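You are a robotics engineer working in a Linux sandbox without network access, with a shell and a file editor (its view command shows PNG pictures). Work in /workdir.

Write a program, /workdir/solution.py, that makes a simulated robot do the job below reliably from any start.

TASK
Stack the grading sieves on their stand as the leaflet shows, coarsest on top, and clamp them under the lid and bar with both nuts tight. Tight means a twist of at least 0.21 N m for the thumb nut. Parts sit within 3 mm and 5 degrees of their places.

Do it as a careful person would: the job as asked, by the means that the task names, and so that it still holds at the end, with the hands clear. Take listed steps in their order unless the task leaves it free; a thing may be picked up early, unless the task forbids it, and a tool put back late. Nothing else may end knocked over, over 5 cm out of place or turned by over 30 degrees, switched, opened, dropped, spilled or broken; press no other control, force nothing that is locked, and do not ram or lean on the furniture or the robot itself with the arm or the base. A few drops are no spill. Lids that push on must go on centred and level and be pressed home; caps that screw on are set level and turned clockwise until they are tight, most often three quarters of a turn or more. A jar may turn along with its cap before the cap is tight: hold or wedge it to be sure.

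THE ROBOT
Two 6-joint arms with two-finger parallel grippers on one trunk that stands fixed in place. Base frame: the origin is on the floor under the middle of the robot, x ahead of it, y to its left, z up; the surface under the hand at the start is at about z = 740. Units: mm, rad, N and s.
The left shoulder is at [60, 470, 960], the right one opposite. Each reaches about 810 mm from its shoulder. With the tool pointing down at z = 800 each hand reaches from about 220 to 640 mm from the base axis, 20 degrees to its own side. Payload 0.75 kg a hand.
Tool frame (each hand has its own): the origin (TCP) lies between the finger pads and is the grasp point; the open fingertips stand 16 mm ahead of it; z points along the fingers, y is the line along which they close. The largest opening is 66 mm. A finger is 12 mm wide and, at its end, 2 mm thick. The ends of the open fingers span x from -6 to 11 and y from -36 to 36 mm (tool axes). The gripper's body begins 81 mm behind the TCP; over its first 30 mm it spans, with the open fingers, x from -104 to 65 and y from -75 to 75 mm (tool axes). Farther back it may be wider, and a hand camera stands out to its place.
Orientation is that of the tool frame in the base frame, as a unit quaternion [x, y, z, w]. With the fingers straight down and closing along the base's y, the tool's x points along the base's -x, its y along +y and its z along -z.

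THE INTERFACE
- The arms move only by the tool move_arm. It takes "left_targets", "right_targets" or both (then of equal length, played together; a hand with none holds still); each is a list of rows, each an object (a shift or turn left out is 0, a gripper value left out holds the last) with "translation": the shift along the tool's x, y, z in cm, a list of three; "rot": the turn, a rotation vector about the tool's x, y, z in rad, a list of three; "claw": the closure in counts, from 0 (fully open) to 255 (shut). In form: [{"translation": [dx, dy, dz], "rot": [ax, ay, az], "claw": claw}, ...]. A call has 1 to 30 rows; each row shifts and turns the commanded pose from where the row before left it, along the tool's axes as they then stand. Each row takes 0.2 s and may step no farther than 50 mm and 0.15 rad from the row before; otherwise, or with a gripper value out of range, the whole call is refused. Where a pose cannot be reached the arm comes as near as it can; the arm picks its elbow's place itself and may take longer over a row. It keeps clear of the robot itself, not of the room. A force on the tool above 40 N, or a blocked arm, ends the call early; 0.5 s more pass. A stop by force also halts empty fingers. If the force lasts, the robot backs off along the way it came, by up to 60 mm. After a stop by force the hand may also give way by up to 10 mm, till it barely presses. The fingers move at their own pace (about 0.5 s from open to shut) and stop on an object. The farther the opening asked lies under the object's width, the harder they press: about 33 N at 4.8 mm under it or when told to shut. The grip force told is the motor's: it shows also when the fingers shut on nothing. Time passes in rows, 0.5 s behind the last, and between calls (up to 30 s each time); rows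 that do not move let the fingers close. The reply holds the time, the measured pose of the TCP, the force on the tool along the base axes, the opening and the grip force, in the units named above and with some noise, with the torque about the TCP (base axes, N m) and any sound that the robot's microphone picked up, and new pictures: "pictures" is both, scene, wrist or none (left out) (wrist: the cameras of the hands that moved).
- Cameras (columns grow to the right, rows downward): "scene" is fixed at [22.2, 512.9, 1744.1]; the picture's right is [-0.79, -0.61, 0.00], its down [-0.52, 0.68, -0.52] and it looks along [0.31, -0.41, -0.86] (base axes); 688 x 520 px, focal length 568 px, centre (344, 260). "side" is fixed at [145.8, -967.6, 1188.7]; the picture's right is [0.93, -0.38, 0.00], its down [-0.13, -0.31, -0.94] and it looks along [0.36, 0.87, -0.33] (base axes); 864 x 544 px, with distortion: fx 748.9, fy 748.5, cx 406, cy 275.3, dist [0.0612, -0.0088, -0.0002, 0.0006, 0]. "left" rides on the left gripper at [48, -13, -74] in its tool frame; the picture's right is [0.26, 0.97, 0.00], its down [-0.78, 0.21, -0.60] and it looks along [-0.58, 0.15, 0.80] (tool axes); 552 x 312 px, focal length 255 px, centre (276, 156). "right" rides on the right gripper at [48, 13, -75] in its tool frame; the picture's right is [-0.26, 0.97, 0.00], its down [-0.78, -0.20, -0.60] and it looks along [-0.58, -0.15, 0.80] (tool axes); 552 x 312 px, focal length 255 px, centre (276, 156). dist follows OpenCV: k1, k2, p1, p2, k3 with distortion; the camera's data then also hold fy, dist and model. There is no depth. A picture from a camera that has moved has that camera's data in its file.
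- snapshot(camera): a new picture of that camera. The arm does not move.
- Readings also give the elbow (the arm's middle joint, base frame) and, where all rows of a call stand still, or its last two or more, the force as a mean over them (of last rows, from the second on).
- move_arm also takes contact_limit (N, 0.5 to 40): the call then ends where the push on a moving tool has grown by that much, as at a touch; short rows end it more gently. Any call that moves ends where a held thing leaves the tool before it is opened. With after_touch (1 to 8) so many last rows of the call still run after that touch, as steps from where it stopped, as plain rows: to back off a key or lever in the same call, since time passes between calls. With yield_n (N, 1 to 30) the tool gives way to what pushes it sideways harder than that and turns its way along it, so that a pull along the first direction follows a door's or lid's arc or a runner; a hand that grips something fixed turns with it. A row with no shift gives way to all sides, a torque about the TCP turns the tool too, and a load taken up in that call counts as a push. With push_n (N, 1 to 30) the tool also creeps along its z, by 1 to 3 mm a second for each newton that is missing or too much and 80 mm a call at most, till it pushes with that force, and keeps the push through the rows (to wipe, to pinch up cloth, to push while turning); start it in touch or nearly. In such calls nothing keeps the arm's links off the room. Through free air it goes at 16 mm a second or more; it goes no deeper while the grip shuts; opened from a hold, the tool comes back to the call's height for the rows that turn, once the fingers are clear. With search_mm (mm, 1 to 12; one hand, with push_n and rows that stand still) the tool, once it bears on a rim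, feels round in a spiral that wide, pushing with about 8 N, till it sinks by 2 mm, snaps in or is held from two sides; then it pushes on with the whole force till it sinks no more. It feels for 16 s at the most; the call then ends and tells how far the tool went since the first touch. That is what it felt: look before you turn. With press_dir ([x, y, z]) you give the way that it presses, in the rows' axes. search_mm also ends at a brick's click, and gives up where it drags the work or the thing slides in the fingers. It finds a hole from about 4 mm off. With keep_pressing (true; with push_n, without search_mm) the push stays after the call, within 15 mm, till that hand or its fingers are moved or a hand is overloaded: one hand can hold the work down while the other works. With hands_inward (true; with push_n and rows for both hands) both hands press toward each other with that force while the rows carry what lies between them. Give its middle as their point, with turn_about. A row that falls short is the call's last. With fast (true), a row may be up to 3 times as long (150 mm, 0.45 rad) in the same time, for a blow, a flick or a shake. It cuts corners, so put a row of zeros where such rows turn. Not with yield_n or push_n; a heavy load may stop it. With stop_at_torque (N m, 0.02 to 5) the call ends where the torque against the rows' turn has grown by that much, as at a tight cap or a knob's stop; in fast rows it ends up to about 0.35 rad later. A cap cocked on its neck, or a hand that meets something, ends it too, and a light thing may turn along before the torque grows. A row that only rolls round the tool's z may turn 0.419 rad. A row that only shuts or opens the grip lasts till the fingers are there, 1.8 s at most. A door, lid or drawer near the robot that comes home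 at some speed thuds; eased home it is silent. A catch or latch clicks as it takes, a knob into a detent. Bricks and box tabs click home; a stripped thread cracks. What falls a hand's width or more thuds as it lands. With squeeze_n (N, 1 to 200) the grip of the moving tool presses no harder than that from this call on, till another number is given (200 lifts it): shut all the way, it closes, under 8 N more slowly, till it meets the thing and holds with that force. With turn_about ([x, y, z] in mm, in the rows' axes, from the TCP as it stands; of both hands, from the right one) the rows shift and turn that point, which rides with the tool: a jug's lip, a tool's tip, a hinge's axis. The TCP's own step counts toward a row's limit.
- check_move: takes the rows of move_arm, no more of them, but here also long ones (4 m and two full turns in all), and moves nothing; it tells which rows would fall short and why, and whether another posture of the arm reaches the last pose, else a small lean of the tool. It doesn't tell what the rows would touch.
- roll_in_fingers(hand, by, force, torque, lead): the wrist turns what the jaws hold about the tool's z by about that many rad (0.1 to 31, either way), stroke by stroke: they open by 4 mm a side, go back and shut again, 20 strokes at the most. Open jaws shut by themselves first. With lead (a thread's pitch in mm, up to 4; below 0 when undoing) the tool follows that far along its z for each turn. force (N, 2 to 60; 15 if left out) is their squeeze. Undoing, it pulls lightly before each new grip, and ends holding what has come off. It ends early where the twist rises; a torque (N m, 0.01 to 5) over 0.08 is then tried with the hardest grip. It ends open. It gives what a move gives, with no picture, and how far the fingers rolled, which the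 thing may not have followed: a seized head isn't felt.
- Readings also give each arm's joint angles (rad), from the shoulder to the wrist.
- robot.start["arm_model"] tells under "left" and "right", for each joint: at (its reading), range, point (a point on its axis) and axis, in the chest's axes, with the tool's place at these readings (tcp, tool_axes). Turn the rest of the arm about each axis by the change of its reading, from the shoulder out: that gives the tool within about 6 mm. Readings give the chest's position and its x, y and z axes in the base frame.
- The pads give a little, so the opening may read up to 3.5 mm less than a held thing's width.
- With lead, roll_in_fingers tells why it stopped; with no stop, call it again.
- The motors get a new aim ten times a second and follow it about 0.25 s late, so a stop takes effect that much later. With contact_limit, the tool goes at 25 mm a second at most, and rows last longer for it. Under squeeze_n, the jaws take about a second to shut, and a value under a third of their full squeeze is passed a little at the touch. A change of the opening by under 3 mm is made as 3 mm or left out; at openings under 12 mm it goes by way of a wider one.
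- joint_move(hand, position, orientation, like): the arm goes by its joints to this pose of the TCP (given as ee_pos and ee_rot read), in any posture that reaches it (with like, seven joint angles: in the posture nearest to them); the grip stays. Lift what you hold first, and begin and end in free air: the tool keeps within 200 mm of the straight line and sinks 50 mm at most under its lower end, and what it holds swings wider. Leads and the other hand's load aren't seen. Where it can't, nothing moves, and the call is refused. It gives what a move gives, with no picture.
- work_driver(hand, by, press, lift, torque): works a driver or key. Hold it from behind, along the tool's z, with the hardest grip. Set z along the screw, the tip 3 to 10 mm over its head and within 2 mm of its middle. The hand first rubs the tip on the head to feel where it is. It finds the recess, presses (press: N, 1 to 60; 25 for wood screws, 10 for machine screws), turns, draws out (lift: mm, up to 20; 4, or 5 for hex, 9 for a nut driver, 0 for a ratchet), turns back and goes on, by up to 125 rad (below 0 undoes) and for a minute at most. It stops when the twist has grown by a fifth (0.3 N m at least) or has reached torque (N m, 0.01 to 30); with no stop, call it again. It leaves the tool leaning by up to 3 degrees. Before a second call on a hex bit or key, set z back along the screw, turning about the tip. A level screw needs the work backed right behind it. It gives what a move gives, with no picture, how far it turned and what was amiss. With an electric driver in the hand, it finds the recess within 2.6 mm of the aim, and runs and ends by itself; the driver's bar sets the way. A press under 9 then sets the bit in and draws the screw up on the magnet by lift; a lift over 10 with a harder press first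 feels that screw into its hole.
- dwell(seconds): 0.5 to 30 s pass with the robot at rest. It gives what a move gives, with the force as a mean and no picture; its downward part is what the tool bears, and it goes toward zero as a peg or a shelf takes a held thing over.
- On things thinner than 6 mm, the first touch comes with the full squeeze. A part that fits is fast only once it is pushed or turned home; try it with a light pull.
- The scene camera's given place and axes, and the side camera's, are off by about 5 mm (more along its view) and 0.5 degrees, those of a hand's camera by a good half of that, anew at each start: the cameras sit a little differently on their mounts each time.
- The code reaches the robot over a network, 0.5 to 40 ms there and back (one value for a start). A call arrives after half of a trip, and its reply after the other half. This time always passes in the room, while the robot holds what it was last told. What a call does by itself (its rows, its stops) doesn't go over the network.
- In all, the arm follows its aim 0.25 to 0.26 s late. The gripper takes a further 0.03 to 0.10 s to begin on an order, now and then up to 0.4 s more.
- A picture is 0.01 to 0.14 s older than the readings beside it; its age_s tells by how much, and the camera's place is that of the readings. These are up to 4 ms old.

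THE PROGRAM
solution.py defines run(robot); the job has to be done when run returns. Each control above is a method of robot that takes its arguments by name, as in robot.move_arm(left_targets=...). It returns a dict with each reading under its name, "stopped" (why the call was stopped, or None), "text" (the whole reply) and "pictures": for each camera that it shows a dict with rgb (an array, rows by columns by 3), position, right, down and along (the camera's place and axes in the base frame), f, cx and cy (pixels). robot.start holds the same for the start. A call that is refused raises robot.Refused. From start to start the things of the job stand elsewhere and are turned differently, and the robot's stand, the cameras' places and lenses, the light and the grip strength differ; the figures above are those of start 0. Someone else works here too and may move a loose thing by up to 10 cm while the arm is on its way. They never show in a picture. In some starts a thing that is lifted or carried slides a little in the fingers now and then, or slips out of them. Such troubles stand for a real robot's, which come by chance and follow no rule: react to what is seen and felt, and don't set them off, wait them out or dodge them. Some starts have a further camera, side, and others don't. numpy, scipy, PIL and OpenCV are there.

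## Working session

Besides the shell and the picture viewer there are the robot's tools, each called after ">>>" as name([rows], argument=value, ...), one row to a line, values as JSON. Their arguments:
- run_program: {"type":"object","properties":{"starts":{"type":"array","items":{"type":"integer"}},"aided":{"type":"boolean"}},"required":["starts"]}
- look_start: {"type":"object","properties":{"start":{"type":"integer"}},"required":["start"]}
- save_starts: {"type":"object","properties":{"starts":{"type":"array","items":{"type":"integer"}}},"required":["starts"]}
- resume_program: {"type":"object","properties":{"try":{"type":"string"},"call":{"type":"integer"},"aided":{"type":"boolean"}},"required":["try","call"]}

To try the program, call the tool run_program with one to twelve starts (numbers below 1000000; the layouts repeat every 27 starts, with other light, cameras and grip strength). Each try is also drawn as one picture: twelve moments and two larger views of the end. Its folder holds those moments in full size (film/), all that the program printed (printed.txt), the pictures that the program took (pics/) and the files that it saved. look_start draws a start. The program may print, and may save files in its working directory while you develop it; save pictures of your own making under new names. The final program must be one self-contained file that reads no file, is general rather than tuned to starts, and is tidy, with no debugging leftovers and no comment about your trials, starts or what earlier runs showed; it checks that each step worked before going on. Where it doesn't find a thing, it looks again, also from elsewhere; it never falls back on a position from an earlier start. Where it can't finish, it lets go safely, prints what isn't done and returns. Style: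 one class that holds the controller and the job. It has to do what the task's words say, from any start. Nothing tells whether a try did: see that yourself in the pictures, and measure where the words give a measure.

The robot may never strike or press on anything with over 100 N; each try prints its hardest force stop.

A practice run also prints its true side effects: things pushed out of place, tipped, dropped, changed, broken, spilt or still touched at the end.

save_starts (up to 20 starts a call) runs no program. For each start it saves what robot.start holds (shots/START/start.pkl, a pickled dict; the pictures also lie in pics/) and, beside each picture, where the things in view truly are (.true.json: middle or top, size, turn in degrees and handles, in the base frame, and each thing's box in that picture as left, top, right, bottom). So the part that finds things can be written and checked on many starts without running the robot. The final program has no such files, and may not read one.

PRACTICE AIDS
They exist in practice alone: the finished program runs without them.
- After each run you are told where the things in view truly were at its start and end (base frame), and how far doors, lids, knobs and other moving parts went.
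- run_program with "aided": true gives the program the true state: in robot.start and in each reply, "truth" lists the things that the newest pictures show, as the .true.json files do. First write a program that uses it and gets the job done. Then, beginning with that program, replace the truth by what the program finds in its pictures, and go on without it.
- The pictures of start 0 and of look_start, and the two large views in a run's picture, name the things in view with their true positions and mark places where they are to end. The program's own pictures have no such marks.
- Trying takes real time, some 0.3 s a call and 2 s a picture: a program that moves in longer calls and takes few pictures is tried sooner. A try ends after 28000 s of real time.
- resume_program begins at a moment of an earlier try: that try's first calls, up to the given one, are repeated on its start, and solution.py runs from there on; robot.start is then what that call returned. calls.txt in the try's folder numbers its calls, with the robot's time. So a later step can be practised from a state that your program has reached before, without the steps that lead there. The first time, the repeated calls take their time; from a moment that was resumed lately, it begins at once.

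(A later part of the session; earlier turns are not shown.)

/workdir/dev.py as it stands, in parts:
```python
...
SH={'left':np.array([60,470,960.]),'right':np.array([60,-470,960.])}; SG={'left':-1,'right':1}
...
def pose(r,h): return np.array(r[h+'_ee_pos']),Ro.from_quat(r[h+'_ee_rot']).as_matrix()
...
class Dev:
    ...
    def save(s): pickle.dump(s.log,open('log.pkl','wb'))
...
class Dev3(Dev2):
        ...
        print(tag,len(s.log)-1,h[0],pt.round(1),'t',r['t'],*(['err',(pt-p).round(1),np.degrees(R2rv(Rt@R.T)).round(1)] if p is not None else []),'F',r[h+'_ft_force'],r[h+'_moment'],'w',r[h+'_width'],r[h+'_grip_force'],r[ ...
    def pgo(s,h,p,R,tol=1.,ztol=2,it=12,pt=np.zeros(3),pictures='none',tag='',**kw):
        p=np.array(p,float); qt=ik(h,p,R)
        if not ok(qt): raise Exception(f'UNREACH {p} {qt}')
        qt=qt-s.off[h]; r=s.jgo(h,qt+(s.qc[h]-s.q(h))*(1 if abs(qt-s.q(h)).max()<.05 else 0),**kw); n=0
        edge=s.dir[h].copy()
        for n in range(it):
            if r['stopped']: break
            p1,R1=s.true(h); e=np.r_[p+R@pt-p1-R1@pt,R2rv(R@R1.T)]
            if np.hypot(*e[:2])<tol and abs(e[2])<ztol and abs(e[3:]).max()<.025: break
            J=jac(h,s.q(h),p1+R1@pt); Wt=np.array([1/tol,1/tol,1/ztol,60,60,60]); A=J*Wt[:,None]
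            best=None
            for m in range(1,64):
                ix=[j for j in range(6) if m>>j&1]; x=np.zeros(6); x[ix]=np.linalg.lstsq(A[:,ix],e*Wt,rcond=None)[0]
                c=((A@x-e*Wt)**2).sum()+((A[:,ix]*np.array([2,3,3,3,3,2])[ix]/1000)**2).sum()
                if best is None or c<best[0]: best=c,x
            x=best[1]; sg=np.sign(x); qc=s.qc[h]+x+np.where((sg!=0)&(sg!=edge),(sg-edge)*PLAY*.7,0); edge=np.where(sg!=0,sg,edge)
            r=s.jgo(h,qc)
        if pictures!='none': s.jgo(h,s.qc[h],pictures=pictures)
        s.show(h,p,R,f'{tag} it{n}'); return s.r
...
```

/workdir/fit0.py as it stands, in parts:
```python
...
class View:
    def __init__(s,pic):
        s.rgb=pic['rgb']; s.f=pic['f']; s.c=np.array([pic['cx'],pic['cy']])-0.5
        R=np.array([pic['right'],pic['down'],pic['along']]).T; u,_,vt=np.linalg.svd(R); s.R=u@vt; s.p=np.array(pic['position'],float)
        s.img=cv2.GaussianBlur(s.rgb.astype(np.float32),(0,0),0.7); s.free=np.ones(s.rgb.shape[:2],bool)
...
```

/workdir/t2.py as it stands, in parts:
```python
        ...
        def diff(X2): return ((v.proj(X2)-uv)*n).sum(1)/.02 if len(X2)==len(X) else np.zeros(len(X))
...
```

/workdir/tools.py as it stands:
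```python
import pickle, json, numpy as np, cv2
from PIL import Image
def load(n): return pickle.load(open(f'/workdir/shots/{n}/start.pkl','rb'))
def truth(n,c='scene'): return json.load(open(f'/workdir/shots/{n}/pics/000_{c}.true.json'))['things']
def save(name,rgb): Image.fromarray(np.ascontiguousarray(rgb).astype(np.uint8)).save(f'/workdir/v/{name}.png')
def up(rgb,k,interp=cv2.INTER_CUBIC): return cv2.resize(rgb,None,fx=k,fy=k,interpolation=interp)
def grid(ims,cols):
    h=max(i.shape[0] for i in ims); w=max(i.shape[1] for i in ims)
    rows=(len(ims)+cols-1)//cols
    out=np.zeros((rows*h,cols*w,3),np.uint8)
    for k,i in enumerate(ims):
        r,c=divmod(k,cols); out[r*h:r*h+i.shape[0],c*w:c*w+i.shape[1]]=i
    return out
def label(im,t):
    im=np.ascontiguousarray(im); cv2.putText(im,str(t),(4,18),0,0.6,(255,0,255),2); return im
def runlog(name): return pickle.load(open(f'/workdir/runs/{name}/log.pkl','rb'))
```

```bash
cd /workdir; cat > t6.py <<'EOF'
from dev import *
from tools import *
import glob
L=runlog(sorted(glob.glob('runs/*_start0'))[-1][5:]); ims=[]
for l in L:
    if l['tag']!='snap': continue
    r=l['r']; pic=r['pictures']['side']; p,R=pose(r,'right')
    Rc=np.array([pic['right'],pic['down'],pic['along']]).T
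    # resample on the plane through the tool axis that faces the camera
    v=R.T@(p-pic['position']); ax=0 if abs(v[0])<abs(v[1]) else 1
    a,z=np.meshgrid(np.arange(-130,130,.5),np.arange(-280,40,.5)); X=p+a[...,None]*R[:,ax]+z[...,None]*R[:,2]
    Y=(X-pic['position'])@Rc; u=Y[...,:2]/Y[...,2:]; r2=(u**2).sum(-1,keepdims=True); u=u*(1+pic['dist'][0]*r2+pic['dist'][1]*r2**2)*pic['f']+[pic['cx'],pic['cy']]
    im=cv2.remap(pic['rgb'],u[...,0].astype('f'),u[...,1].astype('f'),cv2.INTER_CUBIC); im=(255*(im/255)**.6).astype('u1')
    for k in range(-120,121,20): im[::4,(k+130)*2]=(255,0,0) if k==0 else (0,160,255); cv2.putText(im,str(k),((k+130)*2-12,12),0,.35,(255,0,255))
    for k in range(-260,21,20): im[(k+280)*2,::4]=(255,0,0) if k==0 else (0,160,255); cv2.putText(im,str(k),(0,(k+280)*2),0,.35,(255,0,255))
    cv2.putText(im,'xy'[ax],(480,620),0,1,(255,0,255)); ims.append(im); print(v)
save('hand',grid(ims,4))
EOF
python3 t6.py
```

```text
[-481.67    0.34  194.16]
[-481.55   -1.02  195.17]
[ -2.14 481.7  196.13]
[  1.84 481.62 196.23]
```

View /workdir/v/hand.png

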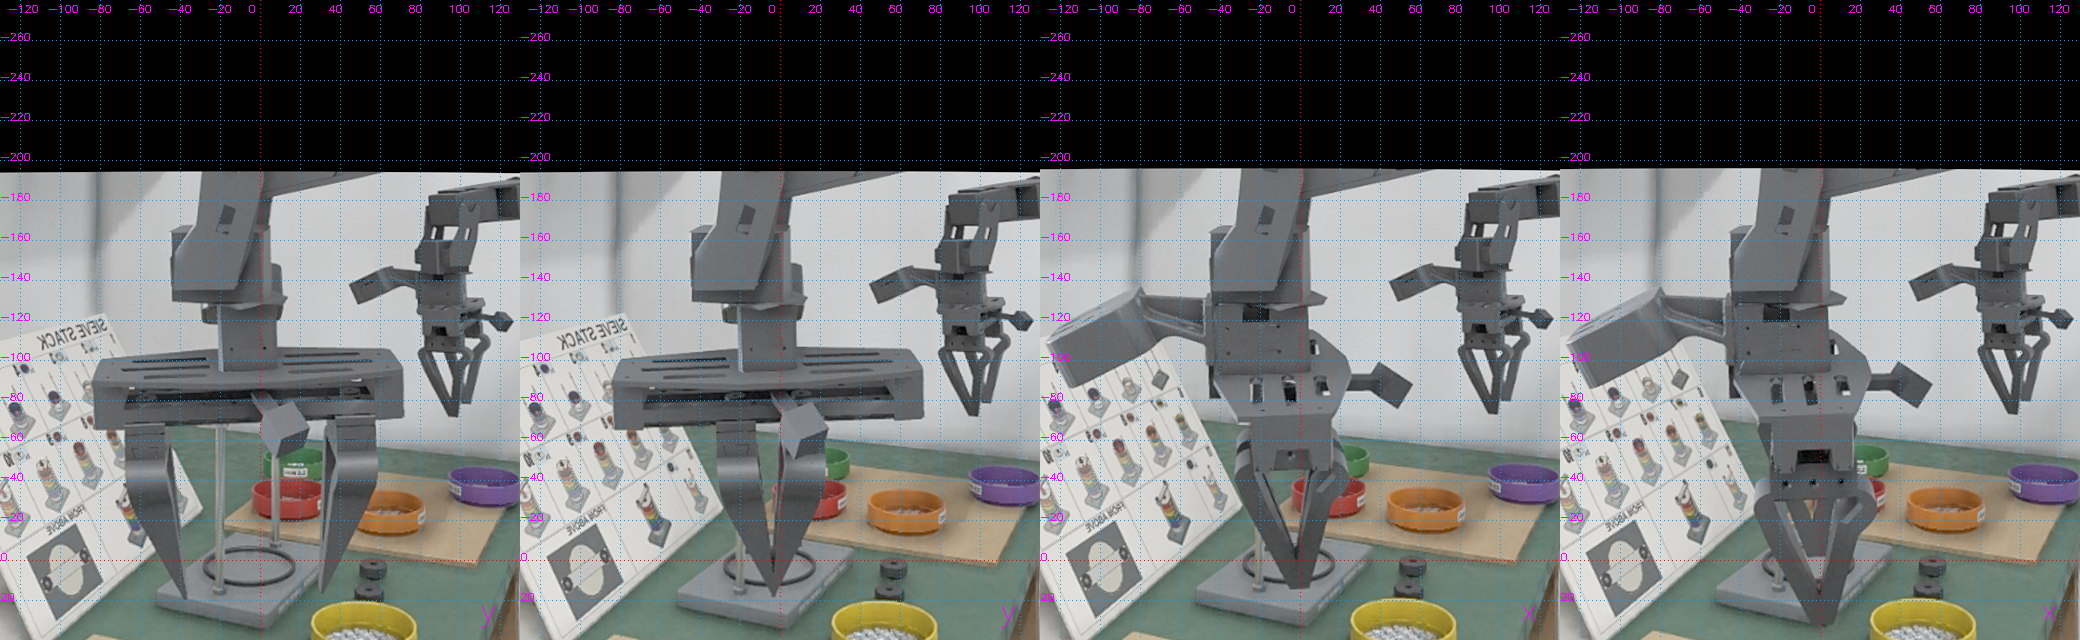

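```bash
cd /workdir
cat > t7.py <<'EOF'
from dev import *
from tools import *
s=load(0); print({k:v for k,v in s.items() if k not in('pictures','text','arm_model','truth')}.keys()); print(s['arm_model']['left']); print({k:(v if k!='rgb' else v.shape) for k,v in s['pictures']['left'].items()})
for n in range(0,40,3):
    s=load(n); o=[]
    for h in SH:
        p,R=pose(s,h); c=s['pictures'][h]; o.append((R.T@(c['position']-p),c['f'],c['rgb'].shape[:2],c['cx'],R.T@c['along']))
    print(n,s['chest position'],np.array(s['chest axes'])[0],o[0],o[1][:2],s['pictures']['scene']['f'],np.int32(s['pictures']['scene']['position']))
EOF
python3 t7.py
```

```text
dict_keys(['stopped', 't', 'left_ee_pos', 'left_ee_rot', 'left_ft_force', 'left_moment', 'left_width', 'left_grip_force', 'left_joint angles', 'left_elbow', 'right_ee_pos', 'right_ee_rot', 'right_ft_force', 'right_moment', 'right_width', 'right_grip_force', 'right_joint angles', 'right_elbow', 'chest position', 'chest axes'])
{'at': [0.94614, 0.47874, 0.0, 1.21475, 0.00227, 1.46608, 0.94195], 'range': [[-3.05433, 3.05433], [-1.81514, 1.22173], [0.0, 0.0], [0.03491, 3.10669], [-3.05433, 3.05433], [-1.8326, 2.19911], [-3.05433, 3.05433]], 'point': [[60.0, 470.0, -48.0], [60.0, 470.0, 0.0], [60.0, 470.0, 0.0], [171.7, 315.0, 238.9], [287.8, 154.0, 214.4], [345.9, 73.5, 202.2], [344.6, 74.9, 97.4]], 'axis': [[0.0, 0.0, -1.0], [0.8111, 0.5849, 0.0], [0.0, 0.0, 0.0], [0.8111, 0.5849, 0.0], [-0.5805, 0.805, 0.1223], [0.811, 0.5851, -0.0022], [0.0123, -0.0132, 0.9998]], 'slides': [False, False, False, False, False, False, False], 'tcp': [343.5, 76.2, 2.5], 'tool_axes': [[-0.9999, 0.003, 0.0115], [0.0032, 0.9999, 0.0132], [-0.0115, 0.0132, -0.9998]]}
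{'position': array([ 297. ,   62.2, 1037.5]), 'right': array([-0.25,  0.97,  0.01]), 'down': array([0.78, 0.2 , 0.59]), 'along': array([ 0.57,  0.16, -0.81]), 'f': 255.0, 'cx': 276.0, 'cy': 156.0, 'age_s': 0.047, 'rgb': (312, 552, 3)}
0 [0.0, -0.2, 960.0] [1. 0. 0.] (array([ 47.34, -13.14, -74.73]), 255.0, (312, 552), 276.0, array([-0.58,  0.15,  0.8 ])) (array([ 49.69,  13.85, -74.25]), 255.0) 567.9 [  22  512 1744]
3 [0.2, -0.0, 960.0] [1. 0. 0.] (array([ 47.37, -12.68, -74.74]), 255.0, (312, 552), 276.0, array([-0.58,  0.15,  0.8 ])) (array([ 49.37,  12.45, -74.54]), 255.0) 672.0 [ 605 -831 1971]
6 [-0.2, 0.2, 960.1] [1. 0. 0.] (array([ 46.95, -13.29, -74.85]), 255.0, (312, 552), 276.0, array([-0.58,  0.15,  0.8 ])) (array([ 49.96,  13.41, -74.17]), 255.0) 654.4 [ 151 -794 1455]
9 [0.1, 0.0, 959.9] [1. 0. 0.] (array([ 48.07, -11.55, -74.35]), 255.0, (312, 552), 276.0, array([-0.58,  0.15,  0.8 ])) (array([ 48.25,  11.25, -74.28]), 255.0) 551.7 [ 658 -598 1446]
12 [-0.2, 0.0, 960.0] [1. 0. 0.] (array([ 48.14, -14.09, -74.7 ]), 255.0, (312, 552), 276.0, array([-0.58,  0.15,  0.8 ])) (array([ 48.19,  14.35, -74.32]), 255.0) 714.3 [ -422 -1052  2048]
15 [-0.1, 0.3, 960.1] [1. 0. 0.] (array([ 48.12, -13.6 , -74.68]), 255.0, (312, 552), 276.0, array([-0.58,  0.15,  0.8 ])) (array([ 47.96,  13.74, -74.56]), 255.0) 550.6 [ 697 -377 1754]
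18 [-0.1, -0.0, 960.0] [1. 0. 0.] (array([ 49.15, -12.35, -74.89]), 255.0, (312, 552), 276.0, array([-0.58,  0.15,  0.8 ])) (array([ 46.92,  12.74, -74.51]), 255.0) 547.5 [ 276 -561 1658]
21 [-0.1, -0.1, 960.1] [1. 0. 0.] (array([ 48.28, -11.54, -74.69]), 255.0, (312, 552), 276.0, array([-0.58,  0.15,  0.8 ])) (array([ 47.7 ,  11.19, -74.08]), 255.0) 714.3 [-203 -950 2239]
24 [0.2, 0.2, 960.0] [1. 0. 0.] (array([ 47.72, -13.8 , -74.54]), 255.0, (312, 552), 276.0, array([-0.58,  0.15,  0.8 ])) (array([ 48.99,  14.  , -74.44]), 255.0) 714.3 [  703 -1073  2124]
27 [-0.1, -0.1, 959.8] [1. 0. 0.] (array([ 48.8 , -12.2 , -74.62]), 255.0, (312, 552), 276.0, array([-0.58,  0.15,  0.8 ])) (array([ 47.02,  11.89, -74.27]), 255.0) 488.1 [ 545 -659 1718]
30 [0.1, -0.1, 960.0] [1. 0. 0.] (array([ 46.87, -13.23, -74.93]), 255.0, (312, 552), 276.0, array([-0.58,  0.15,  0.8 ])) (array([ 49.97,  13.05, -74.53]), 255.0) 714.3 [ -348 -1105  2107]
33 [-0.0, 0.2, 959.9] [1. 0. 0.] (array([ 48.19, -13.69, -74.79]), 255.0, (312, 552), 276.0, array([-0.58,  0.15,  0.8 ])) (array([ 48.14,  14.4 , -74.29]), 255.0) 554.6 [ 710 -756 1451]
36 [0.1, 0.0, 959.9] [1. 0. 0.] (array([ 48.39, -14.39, -74.65]), 255.0, (312, 552), 276.0, array([-0.58,  0.15,  0.8 ])) (array([ 47.93,  14.75, -74.23]), 255.0) 606.9 [ 160 -305 1783]
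39 [0.1, -0.1, 960.1] [1. 0. 0.] (array([ 47.47, -13.78, -74.74]), 255.0, (312, 552), 276.0, array([-0.58,  0.15,  0.8 ])) (array([ 48.94,  14.3 , -74.19]), 255.0) 714.3 [-260 -840 1738]
```

```bash
cd /workdir; mkdir -p src; cat > rec.py <<'EOF'
"""development recorder: runs a copy of a job file and pickles every call"""
import pickle, shutil, importlib.util, time, traceback
class Recorder:
    def __init__(s,robot):
        s.robot=robot; s.start=robot.start; s.Refused=robot.Refused; s.f=open('log.pkl','wb'); s.n=0; pickle.dump(('start',{},robot.start),s.f)
    def __getattr__(s,name):
        def call(**kw):
            try: r=getattr(s.robot,name)(**kw)
            except s.Refused as e: pickle.dump((name,kw,str(e)),s.f); s.f.flush(); raise
            s.n+=1; pickle.dump((name,kw,r),s.f); s.f.flush(); return r
        return call
def module(path):
    spec=importlib.util.spec_from_file_location('job',path); m=importlib.util.module_from_spec(spec); spec.loader.exec_module(m); return m
def run(path,robot):
    shutil.copy(path,'job.py'); t=time.time(); c=time.process_time()
    try: module('job.py').run(Recorder(robot))
    finally: print('real %.0f s cpu %.0f s'%(time.time()-t,time.process_time()-c))
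def read(run):
    import glob
    f=open(sorted(glob.glob(f'/workdir/runs/{run}*'))[-1]+'/log.pkl','rb'); L=[]
    while True:
        try: L.append(pickle.load(f))
        except EOFError: return L
EOF
cat > src/a_kin.py <<'EOF'
"""Stack the grading sieves on their stand and clamp them under the lid and bar.

Lengths are in mm, angles in rad, and places in the robot's base frame.
"""
from types import SimpleNamespace

import cv2
import numpy as np
from scipy import ndimage
from scipy.spatial.transform import Rotation

UP = np.array([0.0, 0.0, 1.0])
DEG = np.pi / 180

# The arms: six driven joints each, mirrored about the robot's middle.
DRIVEN = [0, 1, 3, 4, 5, 6]
UPPER_ARM = np.array([60.0, 0.0, 300.0])
FOREARM, HAND = 300.0, 199.7
LOWEST = np.array([-2.9, -1.7, 0.35, -2.9, -1.75, -2.95])
HIGHEST = np.array([2.9, 1.18, 2.9, 2.9, 2.12, 2.95])
PLAY = np.array([3, 12, 8, 6, 4, 5]) / 1000


def turn(axis, angle):
    """Rotation matrices about x, y or z (axis 0, 1 or 2) for one angle or many."""
    angle = np.asarray(angle, float)
    i, j = (axis + 1) % 3, (axis + 2) % 3
    matrix = np.zeros(angle.shape + (3, 3))
    matrix[..., axis, axis] = 1
    matrix[..., i, i] = matrix[..., j, j] = np.cos(angle)
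    matrix[..., j, i] = np.sin(angle)
    matrix[..., i, j] = -np.sin(angle)
    return matrix


def from_vector(vector):
    return Rotation.from_rotvec(vector).as_matrix()


def to_vector(matrix):
    return Rotation.from_matrix(matrix).as_rotvec()


def unit(vector):
    return vector / (np.linalg.norm(vector, axis=-1, keepdims=True) + 1e-12)


def heading(vector):
    return np.arctan2(vector[1], vector[0])


def level(angle):
    """The horizontal unit vector with this heading."""
    return np.array([np.cos(angle), np.sin(angle), 0.0])


def wrap(angle, period=2 * np.pi):
    return (angle + period / 2) % period - period / 2


def apart(a, b):
    """Horizontal distance."""
    return np.hypot(a[0] - b[0], a[1] - b[1])


def pointing(yaw, lean=0.0, bank=0.0):
    """Tool axes: fingers down, camera looking along yaw, fingertips swung that way by lean."""
    return turn(2, yaw) @ turn(1, -lean) @ turn(0, bank) @ np.diag([-1.0, 1.0, -1.0])


def links(arm, joints):
    """TCP, tool axes, and a point on and the direction of each joint's axis."""
    q = np.moveaxis(np.asarray(joints, float), -1, 0)
    frames = [turn(2, arm.sign * q[0])]
    for axis, angle in ((1, q[1]), (1, q[2]), (2, arm.sign * q[3]), (1, q[4]), (2, arm.sign * q[5])):
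        frames.append(frames[-1] @ turn(axis, angle))
    elbow = arm.shoulder + frames[1] @ UPPER_ARM
    wrist = elbow + FOREARM * frames[2][..., 2]
    pivots = [arm.shoulder, arm.shoulder, elbow, wrist, wrist, wrist]
    axes = [arm.sign * f[..., 2] if k in (0, 3, 5) else f[..., 1] for k, f in enumerate(frames)]
    return wrist + HAND * frames[5][..., 2], frames[5], pivots, axes


def forward(arm, joints):
    return links(arm, joints)[:2]


def jacobian(arm, joints, point):
    """How a point that rides with the tool shifts and turns with each joint."""
    _, _, pivots, axes = links(arm, joints)
    axes = np.array(axes)
    return np.hstack([np.cross(axes, point - np.array(pivots)), axes]).T


def inverse(arm, place, axes):
    """The elbow-up joint angles for a tool pose, or None where it is out of reach."""
    wrist = place - HAND * axes[:, 2] - arm.shoulder
    upper, crank = np.linalg.norm(UPPER_ARM), np.arctan2(UPPER_ARM[0], UPPER_ARM[2])
    cosine = (wrist @ wrist - upper ** 2 - FOREARM ** 2) / (2 * upper * FOREARM)
    if abs(cosine) >= 1:
        return None
    bend, waist = np.arccos(cosine), heading(wrist)
    lift = np.arctan2(np.hypot(*wrist[:2]), wrist[2]) - np.arctan2(FOREARM * np.sin(bend), upper + FOREARM * cosine)
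    rest = (turn(2, waist) @ turn(1, lift + bend)).T @ axes
    roll = wrap(np.arctan2(rest[1, 2], rest[0, 2]), np.pi)
    rest = turn(2, -roll) @ rest
    pitch, spin = np.arctan2(rest[0, 2], rest[2, 2]), np.arctan2(rest[1, 0], rest[1, 1])
    joints = np.array([arm.sign * waist, lift - crank, bend + crank, arm.sign * roll, pitch, arm.sign * spin])
    return joints if (joints > LOWEST).all() and (joints < HIGHEST).all() else None
EOF
cat > exp_survey.py <<'EOF'
exec(open('/workdir/src/a_kin.py').read())
class Job:
    def __init__(self, robot):
        self.robot=robot; self.now=robot.start
        self.arms=[SimpleNamespace(name=n,sign=s,shoulder=np.array([60.,-470.*s,960.]),offset=np.zeros(6)) for n,s in (('left',-1),('right',1))]
        for a in self.arms: a.aim=self.reading(a); a.sent=self.read_pose(a)
    def reading(self,arm): return np.array(self.now[arm.name+'_joint angles'])[DRIVEN]
    def read_pose(self,arm): return np.array(self.now[arm.name+'_ee_pos']),Rotation.from_quat(self.now[arm.name+'_ee_rot']).as_matrix()
    def drive(self,arm,aims,step=40,still=0,**opt):
        rows=[]
        for aim in aims:
            P,R=forward(arm,np.linspace(arm.aim,aim,21)); dist=np.linalg.norm(np.diff(P,axis=0),axis=1).max()*20; ang=np.linalg.norm(to_vector(R[:-1].transpose(0,2,1)@R[1:]),axis=1).max()*20
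            n=int(max(dist/step,ang/.14))+1
            for p,R in zip(*forward(arm,np.linspace(arm.aim,aim,n+1)[1:])):
                rows.append({'translation':list(arm.sent[1].T@(p-arm.sent[0])/10),'rot':list(to_vector(arm.sent[1].T@R))}); arm.sent=p,R
            arm.aim=aim
        rows+=[{'rot':[0,0,0]}]*still
        for k in range(0,len(rows),30):
            self.now=self.robot.move_arm(**{arm.name+'_targets':rows[k:k+30]},**(opt if k+30>=len(rows) else {}))
            if self.now['stopped']: print('STOP',self.now['stopped'])
    def polar(self,arm,az,r,z,yaw,lean,bank):
        a=arm.sign*az*DEG; p=arm.shoulder+r*level(a); p[2]=z
        return inverse(arm,p,pointing(a+arm.sign*yaw*DEG,lean*DEG,arm.sign*bank*DEG))
    def run(self):
        for arm in self.arms:
            p,R=forward(arm,arm.aim); p[2]=max(p[2],1040); self.drive(arm,[inverse(arm,p,R),self.polar(arm,-20,260,1040,0,0,0)])
        self.robot.snapshot(camera='scene')
        for arm in self.arms:
            for v in [(-22,300,1030,15,-10,0),(5,270,1030,0,-10,0),(30,300,1030,-20,-10,15),(55,340,1030,0,-10,0),(55,480,1030,-80,0,15),(35,520,1030,-150,0,0),(5,480,1020,-70,0,-15),(0,500,1020,90,0,0),(-20,260,1040,0,0,0)]:
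                q=self.polar(arm,*v)
                if q is None: print('unreach',v); continue
                self.drive(arm,[q],still=2,pictures='wrist')
def run(robot): Job(robot).run()
EOF
cat > solution.py <<'EOF'
import sys; sys.path.insert(0,'/workdir')
import rec
def run(robot): rec.run('/workdir/exp_survey.py',robot)
EOF
python3 - <<'EOF'
exec(open('/workdir/exp_survey.py').read())
import tools
class R: start=tools.load(0)
j=Job(R)
for arm in j.arms:
    print(forward(arm,arm.aim)[0],inverse(arm,*forward(arm,arm.aim))-arm.aim)
    for v in [(-22,300,1030,15,-10,0),(5,270,1030,0,-10,0),(30,300,1030,-20,-10,15),(55,340,1030,0,-10,0),(55,480,1030,-80,0,15),(35,520,1030,-150,0,0),(5,480,1020,-70,0,-15),(0,500,1020,90,0,0),(-20,260,1040,0,0,0)]:
        q=j.polar(arm,*v); print(v,q if q is None else (q.round(2),forward(arm,q)[0].round()))
P=np.array([[tools.load(n)[h+'_ee_pos'] for h in('left','right')] for n in range(40)]); print(P.min(0),P.max(0))
EOF
```

```text
[343.69920187  75.93613207 962.53548357] [-1.11022302e-16 -2.22044605e-16 -4.44089210e-16  1.73472348e-18
  4.44089210e-16  0.00000000e+00]
(-22, 300, 1030, 15, -10, 0) (array([-0.36, -0.08,  1.77, -0.04,  1.62, -0.23]), array([ 338.,  582., 1030.]))
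(5, 270, 1030, 0, -10, 0) (array([ 0.09, -0.17,  1.88, -0.  ,  1.61, -0.  ]), array([ 329.,  446., 1030.]))
(30, 300, 1030, -20, -10, 15) (array([ 0.33, -0.12,  1.84,  0.29,  1.55,  0.16]), array([ 320.,  320., 1030.]))
(55, 340, 1030, 0, -10, 0) (array([ 0.96,  0.05,  1.62, -0.  ,  1.65, -0.  ]), array([ 255.,  191., 1030.]))
(55, 480, 1030, -80, 0, 15) (array([0.94, 0.24, 1.38, 0.05, 1.27, 1.37]), array([ 335.,   77., 1030.]))
(35, 520, 1030, -150, 0, 0) (array([ 0.61,  0.64,  0.71, -0.  ,  1.79,  2.62]), array([ 486.,  172., 1030.]))
(5, 480, 1020, -70, 0, -15) (array([ 0.12,  0.67,  0.71, -0.09,  2.01,  1.23]), array([ 538.,  428., 1020.]))
(0, 500, 1020, 90, 0, 0) (array([-0.  ,  0.52,  0.95, -0.  ,  1.67, -1.57]), array([ 560.,  470., 1020.]))
(-20, 260, 1040, 0, 0, 0) (array([-0.35, -0.33,  1.98, -0.  ,  1.49, -0.  ]), array([ 304.,  559., 1040.]))
[ 363.67149234 -205.7968902  1046.50365488] [ 0.00000000e+00  5.55111512e-17  2.22044605e-16 -1.73472348e-18
 -2.22044605e-16  1.11022302e-16]
(-22, 300, 1030, 15, -10, 0) (array([-0.36, -0.08,  1.77, -0.04,  1.62, -0.23]), array([ 338., -582., 1030.]))
(5, 270, 1030, 0, -10, 0) (array([ 0.09, -0.17,  1.88,  0.  ,  1.61, -0.  ]), array([ 329., -446., 1030.]))
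(30, 300, 1030, -20, -10, 15) (array([ 0.33, -0.12,  1.84,  0.29,  1.55,  0.16]), array([ 320., -320., 1030.]))
(55, 340, 1030, 0, -10, 0) (array([ 0.96,  0.05,  1.62,  0.  ,  1.65, -0.  ]), array([ 255., -191., 1030.]))
(55, 480, 1030, -80, 0, 15) (array([0.94, 0.24, 1.38, 0.05, 1.27, 1.37]), array([ 335.,  -77., 1030.]))
(35, 520, 1030, -150, 0, 0) (array([0.61, 0.64, 0.71, 0.  , 1.79, 2.62]), array([ 486., -172., 1030.]))
(5, 480, 1020, -70, 0, -15) (array([ 0.12,  0.67,  0.71, -0.09,  2.01,  1.23]), array([ 538., -428., 1020.]))
(0, 500, 1020, 90, 0, 0) (array([ 0.  ,  0.52,  0.95,  0.  ,  1.67, -1.57]), array([ 560., -470., 1020.]))
(-20, 260, 1040, 0, 0, 0) (array([-0.35, -0.33,  1.98,  0.  ,  1.49, -0.  ]), array([ 304., -559., 1040.]))
[[ 267.    21.1  961.1]
 [ 261.6 -336.7  962.3]] [[ 402.4  277.  1085.2]
 [ 433.6  -40.2 1091.3]]
```

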